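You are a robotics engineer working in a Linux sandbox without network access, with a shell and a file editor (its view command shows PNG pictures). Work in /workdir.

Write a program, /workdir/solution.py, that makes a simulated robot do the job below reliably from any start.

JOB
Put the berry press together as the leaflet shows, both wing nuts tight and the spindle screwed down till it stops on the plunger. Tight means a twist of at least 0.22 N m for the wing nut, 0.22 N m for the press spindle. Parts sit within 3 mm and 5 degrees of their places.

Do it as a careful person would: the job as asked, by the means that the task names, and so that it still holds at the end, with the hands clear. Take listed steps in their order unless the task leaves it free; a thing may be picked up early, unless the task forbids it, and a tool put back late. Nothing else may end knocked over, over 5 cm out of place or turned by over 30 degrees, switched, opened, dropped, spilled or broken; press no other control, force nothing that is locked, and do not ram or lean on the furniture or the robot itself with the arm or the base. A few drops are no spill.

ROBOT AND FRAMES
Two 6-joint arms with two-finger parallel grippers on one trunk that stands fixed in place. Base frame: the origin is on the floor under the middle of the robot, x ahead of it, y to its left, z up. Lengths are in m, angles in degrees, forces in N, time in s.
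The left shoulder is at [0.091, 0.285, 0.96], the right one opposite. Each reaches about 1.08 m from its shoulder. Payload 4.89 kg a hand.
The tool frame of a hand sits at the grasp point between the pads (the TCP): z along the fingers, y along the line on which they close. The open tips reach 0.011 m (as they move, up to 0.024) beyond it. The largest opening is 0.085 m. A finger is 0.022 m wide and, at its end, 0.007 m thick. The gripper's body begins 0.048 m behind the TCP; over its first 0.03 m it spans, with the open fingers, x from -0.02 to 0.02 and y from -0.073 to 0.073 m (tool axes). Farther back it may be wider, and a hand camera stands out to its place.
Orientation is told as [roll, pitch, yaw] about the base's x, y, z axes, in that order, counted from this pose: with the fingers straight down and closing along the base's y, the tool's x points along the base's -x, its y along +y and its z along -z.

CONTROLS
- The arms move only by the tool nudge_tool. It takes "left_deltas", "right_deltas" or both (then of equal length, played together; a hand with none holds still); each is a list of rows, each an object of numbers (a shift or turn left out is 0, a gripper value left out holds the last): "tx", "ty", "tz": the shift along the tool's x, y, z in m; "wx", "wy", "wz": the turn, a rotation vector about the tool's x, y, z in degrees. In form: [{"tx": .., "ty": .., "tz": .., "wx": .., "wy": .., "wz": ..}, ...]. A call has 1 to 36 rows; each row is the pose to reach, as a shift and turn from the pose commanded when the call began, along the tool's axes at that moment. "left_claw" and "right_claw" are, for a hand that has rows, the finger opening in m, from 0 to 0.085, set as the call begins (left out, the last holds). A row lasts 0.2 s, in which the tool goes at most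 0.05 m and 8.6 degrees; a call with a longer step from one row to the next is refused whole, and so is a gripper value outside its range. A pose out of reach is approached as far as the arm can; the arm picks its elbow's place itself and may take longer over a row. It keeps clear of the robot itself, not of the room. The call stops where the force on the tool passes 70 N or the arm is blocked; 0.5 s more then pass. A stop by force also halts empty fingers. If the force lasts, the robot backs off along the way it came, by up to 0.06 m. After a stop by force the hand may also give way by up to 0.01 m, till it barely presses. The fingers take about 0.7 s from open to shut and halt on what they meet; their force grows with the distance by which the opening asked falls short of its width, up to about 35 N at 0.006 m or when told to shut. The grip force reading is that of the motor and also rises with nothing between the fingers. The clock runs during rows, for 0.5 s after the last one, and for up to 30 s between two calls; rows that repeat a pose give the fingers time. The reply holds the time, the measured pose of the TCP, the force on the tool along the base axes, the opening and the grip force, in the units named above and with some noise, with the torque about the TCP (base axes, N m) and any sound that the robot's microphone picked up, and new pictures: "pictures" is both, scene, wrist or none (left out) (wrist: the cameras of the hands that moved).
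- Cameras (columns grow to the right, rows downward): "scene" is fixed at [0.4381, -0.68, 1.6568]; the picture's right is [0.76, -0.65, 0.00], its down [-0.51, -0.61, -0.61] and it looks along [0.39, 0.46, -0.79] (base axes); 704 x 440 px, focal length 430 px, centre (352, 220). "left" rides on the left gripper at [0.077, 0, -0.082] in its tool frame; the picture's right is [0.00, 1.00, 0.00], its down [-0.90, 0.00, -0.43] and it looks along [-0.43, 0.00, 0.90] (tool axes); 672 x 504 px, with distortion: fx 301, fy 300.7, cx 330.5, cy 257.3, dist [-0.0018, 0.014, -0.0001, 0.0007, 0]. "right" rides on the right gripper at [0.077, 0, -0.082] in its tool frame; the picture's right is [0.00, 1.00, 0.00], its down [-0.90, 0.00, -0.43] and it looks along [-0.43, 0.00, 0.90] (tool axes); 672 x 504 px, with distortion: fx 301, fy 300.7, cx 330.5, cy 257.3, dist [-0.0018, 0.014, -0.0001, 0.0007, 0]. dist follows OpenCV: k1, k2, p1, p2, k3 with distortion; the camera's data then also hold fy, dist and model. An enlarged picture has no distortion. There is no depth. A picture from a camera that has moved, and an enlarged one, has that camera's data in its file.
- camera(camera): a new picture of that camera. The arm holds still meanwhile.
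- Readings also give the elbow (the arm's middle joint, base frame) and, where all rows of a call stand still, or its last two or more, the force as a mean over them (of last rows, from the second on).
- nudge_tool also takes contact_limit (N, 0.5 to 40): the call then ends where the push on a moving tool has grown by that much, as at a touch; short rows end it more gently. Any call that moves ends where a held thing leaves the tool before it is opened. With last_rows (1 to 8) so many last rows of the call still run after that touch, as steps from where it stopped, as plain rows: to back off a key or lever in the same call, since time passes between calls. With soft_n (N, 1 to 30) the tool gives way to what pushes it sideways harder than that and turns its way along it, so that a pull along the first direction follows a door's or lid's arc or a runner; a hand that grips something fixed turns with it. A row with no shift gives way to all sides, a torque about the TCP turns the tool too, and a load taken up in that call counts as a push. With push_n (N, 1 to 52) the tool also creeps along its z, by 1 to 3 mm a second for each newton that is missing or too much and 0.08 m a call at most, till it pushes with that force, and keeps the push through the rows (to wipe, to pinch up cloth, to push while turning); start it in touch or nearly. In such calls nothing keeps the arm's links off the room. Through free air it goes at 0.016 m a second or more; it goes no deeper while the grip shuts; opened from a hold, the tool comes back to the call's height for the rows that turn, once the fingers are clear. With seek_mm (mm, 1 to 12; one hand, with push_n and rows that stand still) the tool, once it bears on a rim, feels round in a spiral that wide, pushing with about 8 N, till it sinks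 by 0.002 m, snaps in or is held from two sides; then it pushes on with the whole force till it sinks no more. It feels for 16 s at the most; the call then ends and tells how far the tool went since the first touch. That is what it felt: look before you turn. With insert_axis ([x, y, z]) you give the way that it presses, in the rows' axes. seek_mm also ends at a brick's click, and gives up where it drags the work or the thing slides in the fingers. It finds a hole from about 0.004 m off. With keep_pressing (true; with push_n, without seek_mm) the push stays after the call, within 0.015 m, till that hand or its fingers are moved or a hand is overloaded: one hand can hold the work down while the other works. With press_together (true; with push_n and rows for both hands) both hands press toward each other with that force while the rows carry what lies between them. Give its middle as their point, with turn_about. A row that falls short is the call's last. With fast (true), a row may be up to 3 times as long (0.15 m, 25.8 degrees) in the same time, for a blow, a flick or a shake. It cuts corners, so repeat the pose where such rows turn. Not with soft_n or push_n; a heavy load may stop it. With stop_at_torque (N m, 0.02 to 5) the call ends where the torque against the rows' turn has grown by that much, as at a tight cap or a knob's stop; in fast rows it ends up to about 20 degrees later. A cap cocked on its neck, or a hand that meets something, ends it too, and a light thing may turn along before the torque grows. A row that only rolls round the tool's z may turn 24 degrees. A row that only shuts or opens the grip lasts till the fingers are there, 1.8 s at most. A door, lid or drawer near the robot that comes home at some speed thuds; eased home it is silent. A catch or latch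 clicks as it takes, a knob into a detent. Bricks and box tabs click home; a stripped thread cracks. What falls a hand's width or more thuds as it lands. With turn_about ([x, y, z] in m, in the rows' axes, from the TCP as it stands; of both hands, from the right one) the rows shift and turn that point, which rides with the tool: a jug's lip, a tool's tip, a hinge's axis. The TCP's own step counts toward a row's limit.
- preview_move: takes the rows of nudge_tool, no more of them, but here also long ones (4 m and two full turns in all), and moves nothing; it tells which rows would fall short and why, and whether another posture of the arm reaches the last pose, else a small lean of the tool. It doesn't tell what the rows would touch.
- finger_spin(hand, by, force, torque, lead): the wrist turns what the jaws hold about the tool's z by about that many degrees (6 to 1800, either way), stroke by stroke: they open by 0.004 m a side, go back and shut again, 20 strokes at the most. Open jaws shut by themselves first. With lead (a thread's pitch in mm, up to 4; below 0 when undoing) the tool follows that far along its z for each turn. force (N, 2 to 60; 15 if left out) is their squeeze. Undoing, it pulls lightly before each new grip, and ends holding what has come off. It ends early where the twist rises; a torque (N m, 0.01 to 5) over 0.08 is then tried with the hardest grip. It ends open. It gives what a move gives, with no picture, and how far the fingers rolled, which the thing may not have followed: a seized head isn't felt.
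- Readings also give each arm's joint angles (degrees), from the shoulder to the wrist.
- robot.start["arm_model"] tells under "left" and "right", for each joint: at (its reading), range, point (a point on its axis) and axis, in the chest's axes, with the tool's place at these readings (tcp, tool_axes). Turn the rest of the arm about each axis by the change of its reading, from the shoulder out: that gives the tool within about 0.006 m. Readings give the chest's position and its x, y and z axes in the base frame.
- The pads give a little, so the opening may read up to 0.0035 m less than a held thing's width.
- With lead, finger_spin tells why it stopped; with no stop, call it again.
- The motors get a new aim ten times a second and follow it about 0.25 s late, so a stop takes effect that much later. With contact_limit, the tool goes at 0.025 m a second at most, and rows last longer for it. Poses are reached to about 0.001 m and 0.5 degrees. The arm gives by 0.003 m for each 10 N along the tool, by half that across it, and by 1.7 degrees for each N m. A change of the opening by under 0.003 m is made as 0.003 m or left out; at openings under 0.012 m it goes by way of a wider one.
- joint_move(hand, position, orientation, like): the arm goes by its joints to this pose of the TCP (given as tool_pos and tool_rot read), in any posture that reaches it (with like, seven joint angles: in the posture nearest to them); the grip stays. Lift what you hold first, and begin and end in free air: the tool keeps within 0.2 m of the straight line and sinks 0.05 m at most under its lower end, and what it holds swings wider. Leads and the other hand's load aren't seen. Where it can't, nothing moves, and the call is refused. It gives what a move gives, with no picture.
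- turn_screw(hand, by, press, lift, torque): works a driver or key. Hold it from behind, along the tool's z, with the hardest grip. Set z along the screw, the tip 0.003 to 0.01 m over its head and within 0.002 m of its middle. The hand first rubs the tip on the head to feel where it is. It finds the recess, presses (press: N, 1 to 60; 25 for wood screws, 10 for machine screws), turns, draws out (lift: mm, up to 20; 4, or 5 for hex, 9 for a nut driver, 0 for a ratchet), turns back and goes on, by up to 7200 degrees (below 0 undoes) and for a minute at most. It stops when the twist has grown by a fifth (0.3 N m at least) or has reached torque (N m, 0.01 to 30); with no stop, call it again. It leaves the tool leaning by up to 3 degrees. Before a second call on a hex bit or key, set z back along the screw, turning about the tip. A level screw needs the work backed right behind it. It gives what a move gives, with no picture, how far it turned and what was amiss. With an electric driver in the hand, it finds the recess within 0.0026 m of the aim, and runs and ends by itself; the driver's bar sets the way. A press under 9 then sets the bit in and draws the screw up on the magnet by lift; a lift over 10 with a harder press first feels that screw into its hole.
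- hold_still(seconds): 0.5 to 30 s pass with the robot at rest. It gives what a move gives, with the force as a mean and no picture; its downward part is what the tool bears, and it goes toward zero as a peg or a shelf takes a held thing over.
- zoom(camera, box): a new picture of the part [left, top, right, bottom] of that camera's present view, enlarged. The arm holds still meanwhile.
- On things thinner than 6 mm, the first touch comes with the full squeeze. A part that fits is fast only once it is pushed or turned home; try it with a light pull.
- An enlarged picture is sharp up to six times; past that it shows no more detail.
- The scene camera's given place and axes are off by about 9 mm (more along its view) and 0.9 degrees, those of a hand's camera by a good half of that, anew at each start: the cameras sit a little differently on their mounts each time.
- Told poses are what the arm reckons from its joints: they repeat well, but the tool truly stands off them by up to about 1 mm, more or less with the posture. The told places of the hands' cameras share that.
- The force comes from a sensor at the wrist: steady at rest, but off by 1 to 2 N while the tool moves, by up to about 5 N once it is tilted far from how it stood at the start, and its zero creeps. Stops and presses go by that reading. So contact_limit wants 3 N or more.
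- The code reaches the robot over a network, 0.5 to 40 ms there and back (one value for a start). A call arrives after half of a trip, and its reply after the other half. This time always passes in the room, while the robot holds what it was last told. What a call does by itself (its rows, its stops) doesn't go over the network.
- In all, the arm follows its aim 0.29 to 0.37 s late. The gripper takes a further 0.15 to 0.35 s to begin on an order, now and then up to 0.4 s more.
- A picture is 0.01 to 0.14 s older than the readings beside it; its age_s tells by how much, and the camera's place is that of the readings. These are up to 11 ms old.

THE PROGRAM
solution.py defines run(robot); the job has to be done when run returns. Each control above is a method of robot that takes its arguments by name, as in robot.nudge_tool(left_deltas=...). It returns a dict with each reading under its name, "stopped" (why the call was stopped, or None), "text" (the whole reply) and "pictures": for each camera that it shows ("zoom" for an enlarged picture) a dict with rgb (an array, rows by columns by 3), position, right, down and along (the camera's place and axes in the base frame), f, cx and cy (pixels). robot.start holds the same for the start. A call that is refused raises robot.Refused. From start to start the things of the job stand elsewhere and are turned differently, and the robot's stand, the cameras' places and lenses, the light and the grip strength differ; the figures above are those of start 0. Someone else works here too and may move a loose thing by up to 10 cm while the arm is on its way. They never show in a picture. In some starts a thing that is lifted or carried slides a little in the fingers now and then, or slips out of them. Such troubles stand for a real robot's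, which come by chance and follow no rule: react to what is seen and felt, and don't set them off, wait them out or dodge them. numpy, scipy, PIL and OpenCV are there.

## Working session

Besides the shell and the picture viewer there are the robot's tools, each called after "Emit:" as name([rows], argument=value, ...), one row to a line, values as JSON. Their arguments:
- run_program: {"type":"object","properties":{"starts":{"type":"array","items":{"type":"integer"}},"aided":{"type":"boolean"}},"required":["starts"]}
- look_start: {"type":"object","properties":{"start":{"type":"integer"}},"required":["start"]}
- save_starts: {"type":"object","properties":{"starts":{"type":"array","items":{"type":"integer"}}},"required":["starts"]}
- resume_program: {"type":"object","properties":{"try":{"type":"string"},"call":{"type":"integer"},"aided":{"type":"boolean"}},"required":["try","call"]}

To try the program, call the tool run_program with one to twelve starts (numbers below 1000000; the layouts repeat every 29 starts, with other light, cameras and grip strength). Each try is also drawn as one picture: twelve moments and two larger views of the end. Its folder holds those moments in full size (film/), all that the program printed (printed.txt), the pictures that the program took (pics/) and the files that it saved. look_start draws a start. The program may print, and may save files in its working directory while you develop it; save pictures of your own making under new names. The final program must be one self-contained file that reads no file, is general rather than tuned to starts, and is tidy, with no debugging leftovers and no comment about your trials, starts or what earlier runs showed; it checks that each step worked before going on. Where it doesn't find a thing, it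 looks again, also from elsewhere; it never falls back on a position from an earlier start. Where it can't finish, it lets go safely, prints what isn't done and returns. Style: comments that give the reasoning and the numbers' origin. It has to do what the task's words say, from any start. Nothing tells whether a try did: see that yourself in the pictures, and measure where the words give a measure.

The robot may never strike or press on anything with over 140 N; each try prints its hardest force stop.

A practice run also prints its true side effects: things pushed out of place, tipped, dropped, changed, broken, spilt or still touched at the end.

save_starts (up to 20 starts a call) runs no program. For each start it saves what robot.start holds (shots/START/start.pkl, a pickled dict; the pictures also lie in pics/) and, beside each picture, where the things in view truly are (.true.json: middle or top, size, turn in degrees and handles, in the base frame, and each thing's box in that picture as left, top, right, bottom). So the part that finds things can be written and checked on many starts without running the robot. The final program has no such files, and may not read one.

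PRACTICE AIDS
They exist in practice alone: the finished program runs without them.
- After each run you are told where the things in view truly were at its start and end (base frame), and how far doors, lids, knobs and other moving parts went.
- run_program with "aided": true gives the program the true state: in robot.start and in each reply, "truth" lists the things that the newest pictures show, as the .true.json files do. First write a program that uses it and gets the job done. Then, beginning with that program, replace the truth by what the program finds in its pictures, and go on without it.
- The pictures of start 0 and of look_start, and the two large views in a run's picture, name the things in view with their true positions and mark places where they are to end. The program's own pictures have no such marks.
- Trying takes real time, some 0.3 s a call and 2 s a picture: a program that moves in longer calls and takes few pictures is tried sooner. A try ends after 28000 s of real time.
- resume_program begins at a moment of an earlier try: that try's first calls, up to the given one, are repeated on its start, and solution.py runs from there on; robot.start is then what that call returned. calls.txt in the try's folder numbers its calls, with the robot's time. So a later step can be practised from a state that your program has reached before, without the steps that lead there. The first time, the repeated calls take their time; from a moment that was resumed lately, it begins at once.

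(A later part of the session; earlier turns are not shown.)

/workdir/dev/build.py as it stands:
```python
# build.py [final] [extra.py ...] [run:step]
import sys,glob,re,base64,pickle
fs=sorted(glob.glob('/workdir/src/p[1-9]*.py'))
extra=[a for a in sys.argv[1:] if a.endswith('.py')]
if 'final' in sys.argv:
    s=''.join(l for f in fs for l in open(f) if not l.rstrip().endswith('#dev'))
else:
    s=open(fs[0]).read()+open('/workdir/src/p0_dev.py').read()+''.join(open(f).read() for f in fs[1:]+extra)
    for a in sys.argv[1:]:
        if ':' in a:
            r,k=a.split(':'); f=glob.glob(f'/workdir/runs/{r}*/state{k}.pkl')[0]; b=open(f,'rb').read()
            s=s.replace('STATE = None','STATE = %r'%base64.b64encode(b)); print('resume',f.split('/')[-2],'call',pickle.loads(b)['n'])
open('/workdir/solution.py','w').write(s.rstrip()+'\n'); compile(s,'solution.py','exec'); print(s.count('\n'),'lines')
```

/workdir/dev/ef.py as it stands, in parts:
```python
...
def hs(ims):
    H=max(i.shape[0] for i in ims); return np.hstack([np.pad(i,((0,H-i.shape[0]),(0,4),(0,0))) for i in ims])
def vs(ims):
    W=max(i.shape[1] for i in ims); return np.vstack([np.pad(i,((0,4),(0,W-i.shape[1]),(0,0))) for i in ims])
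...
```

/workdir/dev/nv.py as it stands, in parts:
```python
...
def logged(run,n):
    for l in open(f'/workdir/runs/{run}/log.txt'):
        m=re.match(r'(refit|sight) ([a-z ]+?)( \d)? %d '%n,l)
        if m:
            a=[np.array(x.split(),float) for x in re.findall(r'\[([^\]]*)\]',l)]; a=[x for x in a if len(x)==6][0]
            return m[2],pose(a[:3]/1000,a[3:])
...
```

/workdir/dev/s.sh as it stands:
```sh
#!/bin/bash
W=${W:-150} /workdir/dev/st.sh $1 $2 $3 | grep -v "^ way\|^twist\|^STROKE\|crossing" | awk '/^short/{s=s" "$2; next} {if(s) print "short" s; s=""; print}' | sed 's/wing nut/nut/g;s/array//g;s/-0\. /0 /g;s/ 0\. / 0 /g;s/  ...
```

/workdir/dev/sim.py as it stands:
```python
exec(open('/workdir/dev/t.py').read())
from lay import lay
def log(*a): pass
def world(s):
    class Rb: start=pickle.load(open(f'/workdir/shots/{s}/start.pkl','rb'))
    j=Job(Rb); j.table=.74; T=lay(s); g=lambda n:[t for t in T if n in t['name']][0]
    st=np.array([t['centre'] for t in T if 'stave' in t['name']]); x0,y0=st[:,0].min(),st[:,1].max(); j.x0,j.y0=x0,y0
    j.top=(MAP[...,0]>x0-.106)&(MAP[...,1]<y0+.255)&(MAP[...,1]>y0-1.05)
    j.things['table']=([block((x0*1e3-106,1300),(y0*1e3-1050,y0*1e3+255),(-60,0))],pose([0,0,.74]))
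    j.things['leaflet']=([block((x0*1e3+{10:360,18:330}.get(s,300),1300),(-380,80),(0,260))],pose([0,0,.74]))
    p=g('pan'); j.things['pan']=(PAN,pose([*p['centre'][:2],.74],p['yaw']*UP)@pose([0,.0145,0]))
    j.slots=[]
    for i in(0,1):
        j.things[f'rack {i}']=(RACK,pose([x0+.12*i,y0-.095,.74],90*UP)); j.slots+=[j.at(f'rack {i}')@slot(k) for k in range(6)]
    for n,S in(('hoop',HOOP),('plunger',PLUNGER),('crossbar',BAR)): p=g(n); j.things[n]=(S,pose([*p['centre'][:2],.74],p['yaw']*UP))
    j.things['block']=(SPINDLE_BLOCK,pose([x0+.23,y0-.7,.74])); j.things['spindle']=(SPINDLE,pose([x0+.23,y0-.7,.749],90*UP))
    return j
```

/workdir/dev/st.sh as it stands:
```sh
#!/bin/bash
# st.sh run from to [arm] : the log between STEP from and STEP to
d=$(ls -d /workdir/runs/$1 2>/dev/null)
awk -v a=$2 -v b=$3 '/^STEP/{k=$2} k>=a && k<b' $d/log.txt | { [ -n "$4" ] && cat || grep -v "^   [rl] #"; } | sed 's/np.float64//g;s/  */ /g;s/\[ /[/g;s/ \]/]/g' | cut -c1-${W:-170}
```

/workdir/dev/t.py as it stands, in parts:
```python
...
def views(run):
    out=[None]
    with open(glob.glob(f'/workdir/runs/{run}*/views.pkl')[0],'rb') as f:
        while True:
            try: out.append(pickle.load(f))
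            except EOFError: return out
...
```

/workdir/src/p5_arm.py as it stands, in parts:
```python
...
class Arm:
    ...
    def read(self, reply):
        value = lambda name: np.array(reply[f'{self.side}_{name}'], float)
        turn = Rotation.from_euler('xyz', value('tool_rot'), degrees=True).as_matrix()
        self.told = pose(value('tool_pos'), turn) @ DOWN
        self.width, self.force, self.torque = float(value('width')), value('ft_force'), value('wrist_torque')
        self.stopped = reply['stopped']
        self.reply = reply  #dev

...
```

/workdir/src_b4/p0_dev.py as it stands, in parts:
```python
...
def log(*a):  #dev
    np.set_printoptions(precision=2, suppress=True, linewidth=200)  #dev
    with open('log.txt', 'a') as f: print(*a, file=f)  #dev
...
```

```bash
cd /workdir; export OMP_NUM_THREADS=1; sed -i 's/NUTS/NUTPOS/g' dev/dry.py; (python dev/dry.py -n 25:251 24 21 > /tmp/d0 &  python dev/dry.py 13 > /tmp/d1; wait); cat /tmp/d0 /tmp/d1| sed "s/{.*}//;s/None //;s/ rw18.0/./g;s/w44/t/g"; python dev/build.py
```

```text
25 251 ok l~20 lt/15. l~20 l~0 lt/15.  15s
24 ok l~20 lt/15. rt/15.  7s
21 ok r~55 rt/15. l~12 l~0 lt/15 rt/0.  17s
13 ok +++++++++++-+-+rh rp rc l~0 lt/15. lw18/45 r~0 rt/15 rt/15. rs  57s
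2206 lines
```

Emit:
run_program(starts=[71,50,39,47])

```text
start 71: the program ran to its end; ended at 1950 s after 1142 calls; force stops 0; side effects: none; picture: runs/035_start71/film.png
truly, at the start (base frame, m): press pan middle [0.814, -0.065, 0.846], turned 6.0 degrees; oak stave middle [0.7, 0.3, 0.798], turned -90.0 degrees; oak stave middle [0.7, 0.262, 0.798], turned -90.0 degrees; oak stave middle [0.7, 0.224, 0.798], turned -90.0 degrees; oak stave middle [0.7, 0.186, 0.798], turned -90.0 degrees; oak stave middle [0.7, 0.148, 0.798], turned -90.0 degrees; oak stave middle [0.7, 0.11, 0.798], turned -90.0 degrees; oak stave middle [0.82, 0.3, 0.798], turned -90.0 degrees; oak stave middle [0.82, 0.262, 0.798], turned -90.0 degrees; oak stave middle [0.82, 0.224, 0.798], turned -90.0 degrees; oak stave middle [0.82, 0.186, 0.798], turned -90.0 degrees; oak stave middle [0.82, 0.148, 0.798], turned -90.0 degrees; oak stave middle [0.82, 0.11, 0.798], turned -90.0 degrees; wooden plunger middle [0.732, -0.549, 0.798], turned -153.0 degrees; top hoop middle [0.726, -0.342, 0.747], turned -102.0 degrees; crossbar middle [0.871, -0.473, 0.753], turned 94.0 degrees
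truly, at the end (base frame, m): press pan middle [0.742, -0.099, 0.846], turned 8.0 degrees; oak stave middle [0.695, -0.12, 0.83], turned 38.0 degrees; oak stave middle [0.705, -0.04, 0.83], turned -52.0 degrees; oak stave middle [0.784, -0.05, 0.83], turned -142.0 degrees; oak stave middle [0.683, -0.093, 0.83], turned -172.0 degrees; oak stave middle [0.775, -0.13, 0.83], turned -52.0 degrees; oak stave middle [0.747, -0.141, 0.83], turned -82.0 degrees; oak stave middle [0.719, -0.138, 0.83], turned 68.0 degrees; oak stave middle [0.732, -0.029, 0.83], turned -82.0 degrees; wooden plunger middle [0.741, -0.085, 0.838], turned -117.0 degrees; top hoop middle [0.74, -0.085, 0.875], turned -97.0 degrees; crossbar middle [0.74, -0.086, 0.933], turned -172.0 degrees; wing nut middle [0.644, -0.099, 0.948], turned -30.0 degrees; wing nut middle [0.836, -0.071, 0.948], turned -63.0 degrees; press spindle middle [0.74, -0.086, 0.945], turned 31.0 degrees
At the first wing nut: the wing nut could not be lifted.
The press is assembled.

start 50: the program ran to its end; ended at 1612 s after 988 calls; force stops 0; side effects: none; picture: runs/035_start50/film.png
truly, at the start (base frame, m): press pan middle [0.82, -0.18, 0.846], turned -19.0 degrees; oak stave middle [0.75, 0.2, 0.798], turned -90.0 degrees; oak stave middle [0.75, 0.162, 0.798], turned -90.0 degrees; oak stave middle [0.75, 0.124, 0.798], turned -90.0 degrees; oak stave middle [0.75, 0.086, 0.798], turned -90.0 degrees; oak stave middle [0.75, 0.048, 0.798], turned -90.0 degrees; oak stave middle [0.75, 0.01, 0.798], turned -90.0 degrees; oak stave middle [0.87, 0.2, 0.798], turned -90.0 degrees; oak stave middle [0.87, 0.162, 0.798], turned -90.0 degrees; oak stave middle [0.87, 0.124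, 0.798], turned -90.0 degrees; oak stave middle [0.87, 0.086, 0.798], turned -90.0 degrees; oak stave middle [0.87, 0.048, 0.798], turned -90.0 degrees; oak stave middle [0.87, 0.01, 0.798], turned -90.0 degrees; wooden plunger middle [0.72, -0.648, 0.798], turned -136.0 degrees; top hoop middle [0.773, -0.467, 0.747], turned -90.0 degrees; crossbar middle [0.898, -0.508, 0.753], turned -82.0 degrees
truly, at the end (base frame, m): press pan middle [0.78, -0.194, 0.846], turned -22.0 degrees; oak stave middle [0.808, -0.127, 0.83], turned -112.0 degrees; oak stave middle [0.831, -0.145, 0.83], turned -142.0 degrees; oak stave middle [0.842, -0.172, 0.83], turned 8.0 degrees; oak stave middle [0.733, -0.159, 0.83], turned 158.0 degrees; oak stave middle [0.821, -0.225, 0.83], turned -52.0 degrees; oak stave middle [0.793, -0.236, 0.83], turned -82.0 degrees; oak stave middle [0.764, -0.233, 0.83], turned 68.0 degrees; oak stave middle [0.741, -0.215, 0.83], turned 38.0 degrees; oak stave middle [0.729, -0.188, 0.83], turned 8.0 degrees; oak stave middle [0.778, -0.124, 0.83], turned -82.0 degrees; wooden plunger middle [0.786, -0.18, 0.838], turned -98.0 degrees; top hoop middle [0.786, -0.18, 0.875], turned -53.0 degrees; crossbar middle [0.786, -0.181, 0.933], turned -22.0 degrees; wing nut middle [0.696, -0.143, 0.948], turned 153.0 degrees; wing nut middle [0.875, -0.217, 0.948], turned 121.0 degrees
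At the first wing nut: the wing nut is no longer there.
At the second wing nut: the wing nut is no longer there.
The press is assembled.

start 39: the program ran to its end; ended at 1513 s after 953 calls; force stops 0; side effects: none; picture: runs/035_start39/film.png
truly, at the start (base frame, m): press pan middle [0.796, -0.176, 0.846], turned 19.0 degrees; oak stave middle [0.7, 0.2, 0.798], turned -90.0 degrees; oak stave middle [0.7, 0.162, 0.798], turned -90.0 degrees; oak stave middle [0.7, 0.124, 0.798], turned -90.0 degrees; oak stave middle [0.7, 0.086, 0.798], turned -90.0 degrees; oak stave middle [0.7, 0.048, 0.798], turned -90.0 degrees; oak stave middle [0.7, 0.01, 0.798], turned -90.0 degrees; oak stave middle [0.82, 0.2, 0.798], turned -90.0 degrees; oak stave middle [0.82, 0.162, 0.798], turned -90.0 degrees; oak stave middle [0.82, 0.124, 0.798], turned -90.0 degrees; oak stave middle [0.82, 0.086, 0.798], turned -90.0 degrees; oak stave middle [0.82, 0.048, 0.798], turned -90.0 degrees; oak stave middle [0.82, 0.01, 0.798], turned -90.0 degrees; wooden plunger middle [0.729, -0.616, 0.798], turned -4.0 degrees; top hoop middle [0.717, -0.439, 0.747], turned -87.0 degrees; crossbar middle [0.848, -0.482, 0.753], turned -100.0 degrees
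truly, at the end (base frame, m): press pan middle [0.775, -0.183, 0.846], turned 21.0 degrees; oak stave middle [0.713, -0.16, 0.83], turned -9.0 degrees; oak stave middle [0.75, -0.116, 0.83], turned -69.0 degrees; oak stave middle [0.779, -0.113, 0.83], turned -99.0 degrees; oak stave middle [0.806, -0.125, 0.83], turned -129.0 degrees; oak stave middle [0.716, -0.189, 0.83], turned -160.0 degrees; oak stave middle [0.823, -0.148, 0.83], turned -159.0 degrees; oak stave middle [0.826, -0.178, 0.83], turned -9.0 degrees; oak stave middle [0.814, -0.205, 0.83], turned 141.0 degrees; oak stave middle [0.761, -0.225, 0.83], turned -99.0 degrees; oak stave middle [0.734, -0.213, 0.83], turned -129.0 degrees; oak stave middle [0.726, -0.133, 0.83], turned -39.0 degrees; wooden plunger middle [0.77, -0.168, 0.838], turned 47.0 degrees; top hoop middle [0.77, -0.169, 0.875], turned -67.0 degrees; crossbar middle [0.77, -0.168, 0.933], turned -159.0 degrees; wing nut middle [0.679, -0.203, 0.948], turned -28.0 degrees
The press is assembled.

start 47: the program ran to its end; ended at 1471 s after 937 calls; force stops 0; side effects: none; picture: runs/035_start47/film.png
truly, at the start (base frame, m): press pan middle [0.799, -0.191, 0.846], turned -178.0 degrees; oak stave middle [0.7, 0.2, 0.798], turned -90.0 degrees; oak stave middle [0.7, 0.162, 0.798], turned -90.0 degrees; oak stave middle [0.7, 0.124, 0.798], turned -90.0 degrees; oak stave middle [0.7, 0.086, 0.798], turned -90.0 degrees; oak stave middle [0.7, 0.048, 0.798], turned -90.0 degrees; oak stave middle [0.7, 0.01, 0.798], turned -90.0 degrees; oak stave middle [0.82, 0.2, 0.798], turned -90.0 degrees; oak stave middle [0.82, 0.162, 0.798], turned -90.0 degrees; oak stave middle [0.82, 0.124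, 0.798], turned -90.0 degrees; oak stave middle [0.82, 0.086, 0.798], turned -90.0 degrees; oak stave middle [0.82, 0.048, 0.798], turned -90.0 degrees; oak stave middle [0.82, 0.01, 0.798], turned -90.0 degrees; wooden plunger middle [0.734, -0.607, 0.798], turned -32.0 degrees; top hoop middle [0.722, -0.44, 0.747], turned -83.0 degrees; crossbar middle [0.855, -0.551, 0.753], turned -102.0 degrees
truly, at the end (base frame, m): press pan middle [0.779, -0.195, 0.846], turned -178.0 degrees; oak stave middle [0.781, -0.267, 0.83], turned -88.0 degrees; oak stave middle [0.753, -0.261, 0.83], turned -118.0 degrees; oak stave middle [0.731, -0.241, 0.83], turned -148.0 degrees; oak stave middle [0.722, -0.212, 0.83], turned -178.0 degrees; oak stave middle [0.729, -0.183, 0.83], turned -28.0 degrees; oak stave middle [0.749, -0.162, 0.83], turned -58.0 degrees; oak stave middle [0.827, -0.18, 0.83], turned -148.0 degrees; oak stave middle [0.809, -0.258, 0.83], turned -58.0 degrees; wooden plunger middle [0.779, -0.21, 0.838], turned -2.0 degrees; top hoop middle [0.779, -0.21, 0.875], turned -50.0 degrees; crossbar middle [0.779, -0.21, 0.933], turned 2.0 degrees; wing nut middle [0.682, -0.214, 0.948], turned 153.0 degrees; wing nut middle [0.876, -0.206, 0.948], turned -116.0 degrees; press spindle middle [0.779, -0.21, 0.945], turned 3.0 degrees
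The press is assembled.
```

```bash
cd /workdir; for s in 71 50 39 47; do echo == $s; grep "MISHAP\|^STEP 19" runs/035_start$s/log.txt | cut -c1-120; grep "^twist" runs/035_start$s/log.txt | awk '{print}' | wc -l; grep -B3 "^STEP 1[789]" runs/035_start$s/log.txt | grep crossing | cut -c1-80; done; python - <<'E'
import cv2,numpy as np
ims=[cv2.imread(f'/workdir/runs/035_start{s}/film.png') for s in (71,50,39,47)]
ims=[im[600:,:640] for im in ims]
cv2.imwrite('/workdir/v/a.png',np.vstack([np.hstack(ims[:2]),np.hstack(ims[2:])]))
E
```

```text
== 71
MISHAP the first wing nut 0 call 405 the wing nut could not be lifted 
STEP 19 call 1141 real 2867
34
   crossing [836.  -72.  935.4  -0.1   0.1 -63.2]
   crossing [644.1 -99.4 935.2  -0.2   0.  -30.5]
   crossing [ 739.9  -86.4  896.9   -0.2    0.3 -149.1]
== 50
MISHAP the first wing nut 0 call 388 the wing nut is no longer there 
MISHAP the second wing nut 0 call 604 the wing nut is no longer there 
STEP 19 call 987 real 2575
30
   crossing [ 876.4 -218.1  935.5   -0.     0.1  120.8]
   crossing [ 697.  -143.9  935.2    0.4    0.   153.4]
   crossing [ 786.9 -181.6  897.1   -0.    -0.1 -179.4]
== 39
STEP 19 call 952 real 2380
27
   crossing [ 860.2 -133.4  936.1    0.2    0.2  151.3]
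   crossing [ 678.8 -202.5  936.     0.3    0.4  151.6]
   crossing [ 769.9 -167.4  897.8   -0.3    0.3 -176.1]
== 47
STEP 19 call 936 real 2371
29
   crossing [ 681.1 -213.9  935.4    0.5    0.3  152.1]
   crossing [ 874.7 -207.   935.4    0.    -0.2 -116.1]
   crossing [ 777.  -211.   896.5   -0.2   -0.4 -176.6]
```

View /workdir/v/a.png

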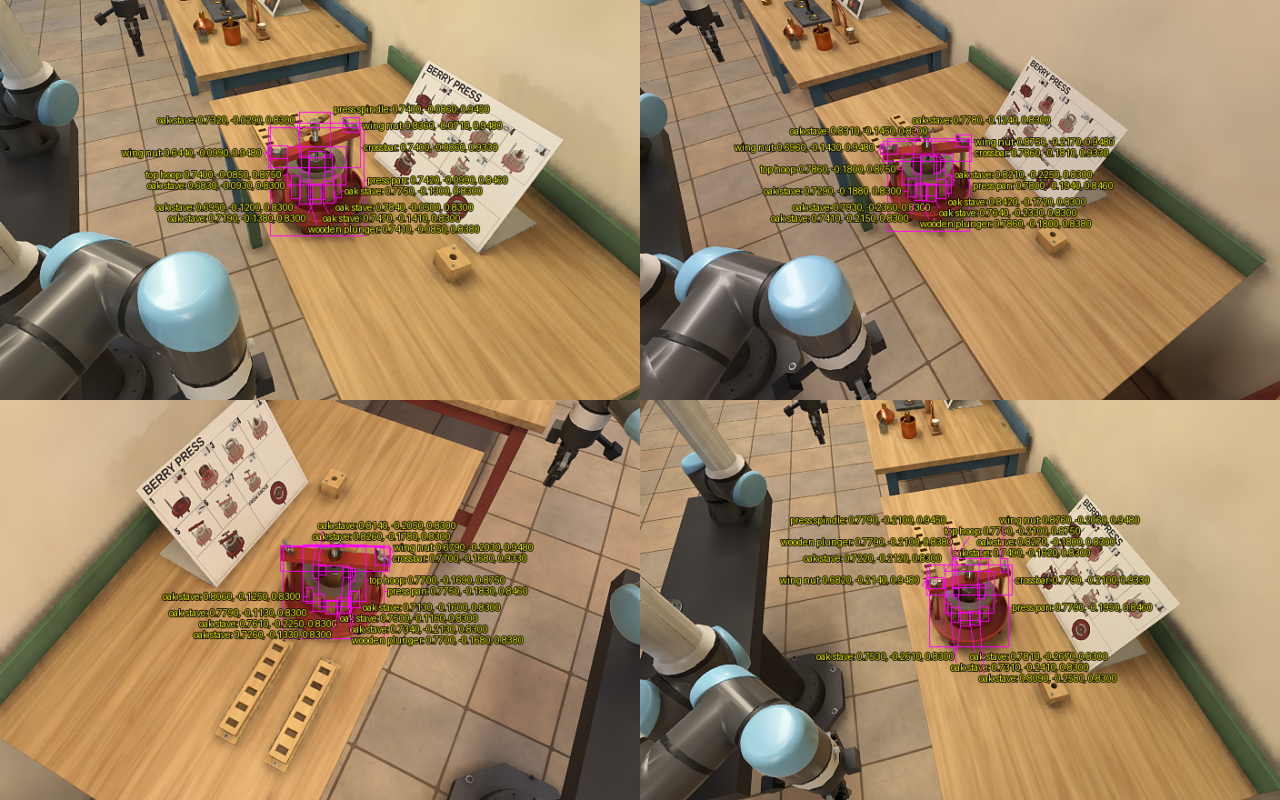

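```bash
cd /workdir; cat > dev/tw.py <<'E'
# tw.py run... : final twist of each threaded part, and the last close-ups
exec(open('/workdir/dev/t.py').read())
import re
rows=[]
for run in sys.argv[1:]:
    L=open(f'/workdir/runs/{run}/log.txt').read(); out=[]; ims=[]; P=views(run)
    for k in (16,17,18):
        if f'STEP {k+1} ' not in L: continue
        seg=L[L.index(f'STEP {k} '):L.index(f'STEP {k+1} ')]; tail=seg[seg.rindex('STROKE'):]
        tw=[np.array(re.findall(r'\((-?[\d.e-]+)\)',l),float) for l in tail.split('\n') if l.startswith('twist')]
        out.append('%.2f (min %.2f) n%d'%(np.median(tw[-1])-np.median(tw[0]),tw[-1].min()-np.median(tw[0]),seg.count('STROKE')))
        n=re.findall(r'refit [a-z ]+?(?: \d)? (\d+) \[',seg)
        ims.append(cv2.resize(cv2.imdecode(P[int(n[-1])]['jpg'],1),(400,300)))
    print(run,out,'mishaps',L.count('MISHAP')); rows.append(hs(ims))
cv2.imwrite('/workdir/v/a.png',vs(rows))
E
python dev/tw.py 035_start71 035_start50 035_start39 035_start47; for s in 71 50; do W=150 dev/s.sh 035_start$s 16 18 | grep -v "^refit post\|^in hand\|wider\|^short" | awk '/^refit nut . [0-9]* \[[0-9. -]* 9[34][0-9]/{next}{print}' | cut -c1-140 | head -42; done
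```

```text
035_start71 ['0.42 (min 0.33) n13', '0.40 (min 0.36) n13', '0.40 (min 0.38) n9'] mishaps 1
035_start50 ['0.36 (min 0.34) n13', '0.37 (min 0.36) n13', '0.45 (min 0.41) n10'] mishaps 2
035_start39 ['0.40 (min 0.32) n14', '0.44 (min 0.39) n14', '0.37 (min 0.36) n10'] mishaps 0
035_start47 ['0.40 (min 0.37) n14', '0.40 (min 0.29) n13', '0.39 (min 0.32) n10'] mishaps 0
STEP 16 call 373 real 733
sight nut 0 121 [950. 328.] [943.2 316.5 748.8 34.4 108.9 110.4] from last [1. 2.] 0.57 0.99
TAKE left nut 0 [943.2 316.5 748.8 34.4 108.9 110.4] -> [881.9 367.9 748.8 34.4 108.9 110.4] grip [1.1 33. 6.3 88.1 23.7 -27.5] 0.0 tilt 0
refit nut 0 122 [942.6 316.6 748.8 34.5 108.8 110.3] moved [-0.7 0.1 0.1] 0.67
sight nut 0 124 [892. 378.] [884.3 366.7 748.8 15.3 105.2 99.] from last [4. 0.] 0.72 0.99
TAKE left nut 0 [884.3 366.7 748.8 15.3 105.2 99.] -> [670. -250. 739.8 0 0 60.] grip [-4.2 14.4 18.6 67.3 89.4 -49.8] 0.054 tilt 15
refit nut 0 125 [884.2 366.4 748.8 15.4 106. 97.7] moved [-0.2 -0.2 -0.1] 0.74
MISHAP the first nut 0 call 405 the nut could not be lifted 
pan 126 [740.7 -86.1 740.4 0 0 7.9] moved [0.5 -0.4 0.6] 0.74
hunt nut 0 129 6 (0.35, ([670. , -250. , 739.8])) (0.96, ([878.4, 368.4, 752.1])) (-0.19, ([835.2, 308.8, 747.7])) (-0.2, ([7
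inspect nut 0 135 6 [878.4 368.4 752.1] [879.2 366.9 748. 15.2 106.3 98.1] tilt 90 0.57
TAKE left nut 0 [879.2 366.9 748. 15.2 106.3 98.1] -> [670. -250. 739.8 0 0 60.] grip [-4.7 15.8 18.8 69.2 92.8 -48.1] 0.054 tilt 20
refit nut 0 141 [878.8 366.6 748.3 15.4 106.6 98.4] moved [-0.4 -0.2 0.2] 0.68
refit nut 0 144 [670.1 -249.8 740.1 1.4 0.7 59.2] moved [0.1 0.2 0.3] 0.31
hunt nut 0 145 6 (0.35, ([670. , -250. , 739.8])) (0.76, ([669.7, -250.2, 746.3])) (-0.66, ([675.5, -243.3, 786.1])) (-0.0, (
inspect nut 0 151 6 [669.7 -250.2 746.3] [670.5 -250.5 740.2 0.4 0.3 59.3] tilt 1 0.59
TAKE right nut 0 [670.5 -250.5 740.2 0.4 0.3 59.3] -> [836.9 -72.1 941.8 0 0 -30.] grip [0 0 26.9 0 180. 0.] 0.03 tilt 1
refit nut 0 159 [669.7 -250.6 740.2 0.4 0.3 59.5] moved [-0.8 -0.2 -0.1] 0.75
STEP 17 call 683 real 1600
sight nut 1 175 [1078. 122.] [1072.4 134.2 749. 86.8 25.9 26.2] from last [-1. -2.] 0.78 0.99
TAKE left nut 1 [1072.4 134.2 749. 86.8 25.9 26.2] -> [888.5 288.4 749. 86.8 25.9 26.2] grip [-6.1 33.3 -0.7 4.9 67.1 -97.1] 0.0 tilt 44
refit nut 1 176 [1072. 134.4 748.9 86.8 25.9 26.2] moved [-0.4 0.2 -0.] 0.88
hunt nut 1 180 6 (0.79, ([1059.5, 158. , 752.3])) (0.07, ([1040.7, 161.4, 771.4])) (0.0, ([1095.8, 67.8, 773.7]))
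inspect nut 1 186 6 [1059.5 158. 752.3] [1055.3 158.8 748.2 -14.6 105.8 -98.9] tilt 89 0.61
TAKE left nut 1 [1055.3 158.8 748.2 -14.6 105.8 -98.9] -> [836.7 419.3 748.2 -14.6 105.8 -98.9] grip [-5.8 -34.3 2.3 -64.6 18.9 45.4] 0.0 ti
refit nut 1 192 [1054.8 159.3 748.3 -14.6 105.8 -99.] moved [-0.5 0.5 0.2] 0.8
hunt nut 1 193 6 (0.35, ([888.2, 288.6, 748.9])) (0.95, ([836.3, 416.6, 753.9])) (-0.16, ([712.7, 307.8, 758.1])) (-0.22, ([8
inspect nut 1 199 6 [836.3 416.6 753.9] [838.1 419.4 747.9 90.9 12.6 37.9] tilt 90 0.63
TAKE left nut 1 [838.1 419.4 747.9 90.9 12.6 37.9] -> [670. -250. 739.8 0 0 90.] grip [4.6 15.6 18.3 93.9 70.5 -71.6] 0.054 tilt 15
refit nut 1 205 [837.9 419.9 748.1 91.1 12.6 38.1] moved [-0.2 0.4 0.2] 0.71
refit nut 1 208 [672.9 -250.5 739.7 -1.3 0 90.6] moved [2.9 -0.5 -0.] 0.12
hunt nut 1 209 6 (0.35, ([670. , -250. , 739.8])) (0.82, ([672. , -249.5, 746.9])) (-0.67, ([675.2, -270.7, 779.6])) (-0.0, (
inspect nut 1 215 6 [672. -249.5 746.9] [670.5 -251.2 740.7 -0.3 1.1 89.6] tilt 1 0.53
TAKE right nut 1 [670.5 -251.2 740.7 -0.3 1.1 89.6] -> [644.8 -100.1 941.8 0 0 0.] grip [0 0 26.9 0 180. 0.] 0.03 tilt 1
refit nut 1 223 [670.1 -251.6 740.7 -0.3 1.1 89.8] moved [-0.4 -0.4 -0.] 0.7
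STEP 16 call 364 real 716
sight nut 0 117 [1018. -198.] [1020. -183.6 749.6 92.4 -4. -1.5] from last [-1. -2.] 0.59 0.99
TAKE right nut 0 [1020. -183.6 749.6 92.4 -4. -1.5] -> [878.6 -352.1 749.6 92.4 -4. -1.5] grip [-1.7 34.8 10.7 86.1 -108.5 72.5] 0.0 tilt 36
refit nut 0 118 [1020. -183.7 749.5 92.4 -3.6 -1.1] moved [0 0 -0.1] 0.49
sight nut 0 120 [880. -366.] [880.8 -352.5 749.5 90.8 -3.5 -0.6] from last [2. -2.] 0.7 0.99
TAKE right nut 0 [880.8 -352.5 749.5 90.8 -3.5 -0.6] -> [720. -400. 740.6 0 0 90.] grip [0.5 16. 18. 81.1 78.5 -63.2] 0.054 tilt 15
refit nut 0 121 [879.8 -352.4 749.4 88.5 -5.3 -2.5] moved [-1. 0.1 -0.1] 0.34
MISHAP the first nut 0 call 388 the nut is no longer there 
pan 122 [787. -180.7 740.6 0 0 -21.9] moved [0.2 0 -0.] 0.75
sight nut 0 126 [878. -366.] [880.5 -352.8 749.5 91.3 -15. 10.3] from last [-2. -2.] 0.64 0.99
TAKE right nut 0 [880.5 -352.8 749.5 91.3 -15. 10.3] -> [720. -400. 740.6 0 0 90.] grip [4.6 16.1 18.1 95.6 71.4 -69.2] 0.054 tilt 20
refit nut 0 127 [880.4 -352.2 749.2 89.5 -15.6 11.4] moved [-0.2 0.6 -0.3] 0.5
refit nut 0 130 [721.1 -399.9 740.8 0.3 1.1 90.2] moved [1.1 0.1 0.1] 0.35
sight nut 0 132 [720. -402.] [719.1 -399.5 740.3 0.3 -0.1 89.9] from last [0. -2.] 0.86 0.99
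TAKE right nut 0 [719.1 -399.5 740.3 0.3 -0.1 89.9] -> [876.7 -218.9 942.6 0 0 150.] grip [0. 0 26.9 -180. 0 0.] 0.03 tilt 0
refit nut 0 135 [718.7 -398.6 740.3 0.3 -0.1 89.8] moved [-0.4 1. -0.] 0.84
STEP 17 call 596 real 1428
sight nut 1 149 [934. 58.] [946.7 62.3 749.7 78.3 -53.5 -54.4] from last [-2. -0.] 0.68 0.99
TAKE left nut 1 [946.7 62.3 749.7 78.3 -53.5 -54.4] -> [700. -50. 740.6 0 0 90.] grip [-0.2 15.4 18.2 79.5 80.5 -61.1] 0.054 tilt 15
refit nut 1 150 [947.9 64.8 749.7 78.3 -53.5 -54.4] moved [1.2 2.5 0.] 0.0
MISHAP the second nut 0 call 604 the nut is no longer there 
pan 151 [787.1 -180.8 740.6 0 0 -21.8] moved [0.1 -0.1 0.] 0.76
sight nut 1 155 [958. 10.] [970.3 15.3 749.6 69.7 -60.8 -39.] from last [22. -48.] 0.69 0.99
TAKE left nut 1 [970.3 15.3 749.6 69.7 -60.8 -39.] -> [970.3 315.3 749.6 69.7 -60.8 -39.] grip [7.8 34.1 7.9 49.2 -122.6 92.1] 0.0 tilt 28
refit nut 1 156 [969.8 15.5 749.7 69.8 -60.7 -38.8] moved [-0.5 0.2 0.] 0.67
sight nut 1 158 [958. 310.] [970.8 315.5 750. 68. -61.3 -39.] from last [-1. -1.] 0.67 0.99
TAKE left nut 1 [970.8 315.5 750. 68. -61.3 -39.] -> [700. -50. 740.6 0 0 120.] grip [4.4 14.3 18.4 94.8 70.2 -72.] 0.054 tilt 15
refit nut 1 159 [970.8 316. 749.7 68.2 -61.4 -38.5] moved [0.1 0.4 -0.2] 0.72
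refit nut 1 162 [701.1 -49.8 740.7 -0.1 0.4 120.3] moved [1.1 0.2 0.1] 0.36
sight nut 1 164 [704. -54.] [702.1 -51.1 740.5 0.6 -0.1 119.1] from last [3. -4.] 0.86 0.99
TAKE right nut 1 [702.1 -51.1 740.5 0.6 -0.1 119.1] -> [697. -144.5 942.6 0 0 180.] grip [0. 0 26.9 -180. 0 0.] 0.03 tilt 1
refit nut 1 167 [701.6 -50.5 740.5 0.6 -0.1 119.] moved [-0.5 0.5 -0.] 0.86
```

View /workdir/v/a.png

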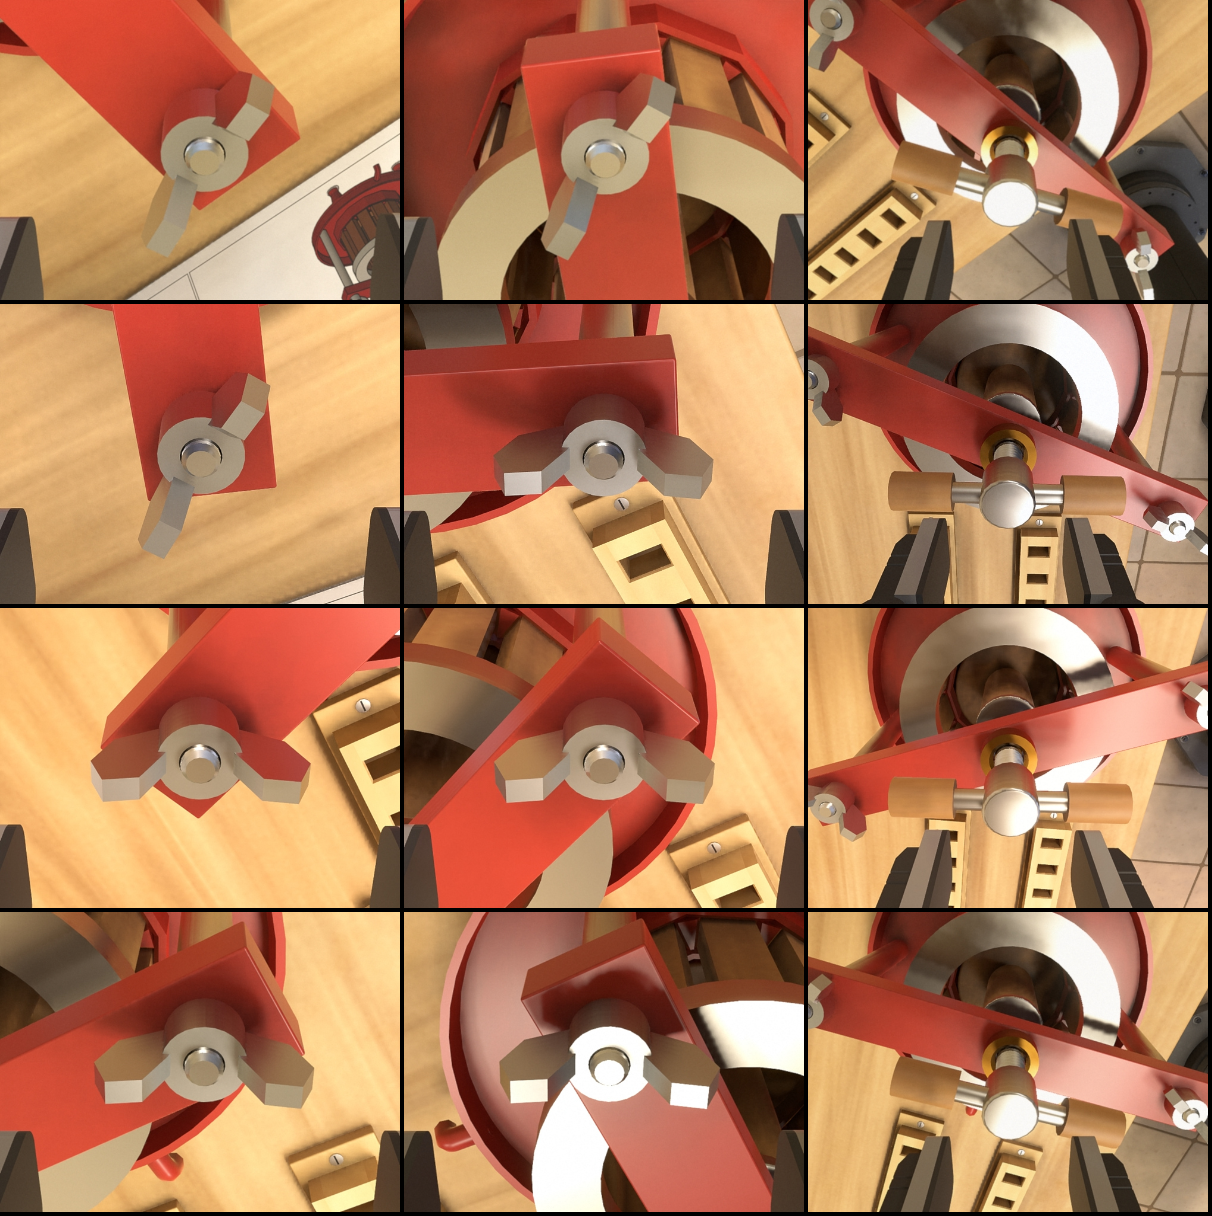

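```bash
cd /workdir; ls; ls src; wc -l src/*; cat dev/build.py
```

```text
dev
pics
runs
shots
solution.py
src
src_b1
src_b2
src_b3
src_b4
src_old
start0
v
p0_dev.py
p1_geo.py
p2_parts.py
p3_view.py
p4_map.py
p5_arm.py
p6_bench.py
p7_hand.py
p8_job.py
    40 src/p0_dev.py
   242 src/p1_geo.py
    78 src/p2_parts.py
   193 src/p3_view.py
   193 src/p4_map.py
   198 src/p5_arm.py
   242 src/p6_bench.py
   641 src/p7_hand.py
   379 src/p8_job.py
  2206 total
# build.py [final] [extra.py ...] [run:step]
import sys,glob,re,base64,pickle
fs=sorted(glob.glob('/workdir/src/p[1-9]*.py'))
extra=[a for a in sys.argv[1:] if a.endswith('.py')]
if 'final' in sys.argv:
    s=''.join(l for f in fs for l in open(f) if not l.rstrip().endswith('#dev'))
else:
    s=open(fs[0]).read()+open('/workdir/src/p0_dev.py').read()+''.join(open(f).read() for f in fs[1:]+extra)
    for a in sys.argv[1:]:
        if ':' in a:
            r,k=a.split(':'); f=glob.glob(f'/workdir/runs/{r}*/state{k}.pkl')[0]; b=open(f,'rb').read()
            s=s.replace('STATE = None','STATE = %r'%base64.b64encode(b)); print('resume',f.split('/')[-2],'call',pickle.loads(b)['n'])
open('/workdir/solution.py','w').write(s.rstrip()+'\n'); compile(s,'solution.py','exec'); print(s.count('\n'),'lines')
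```

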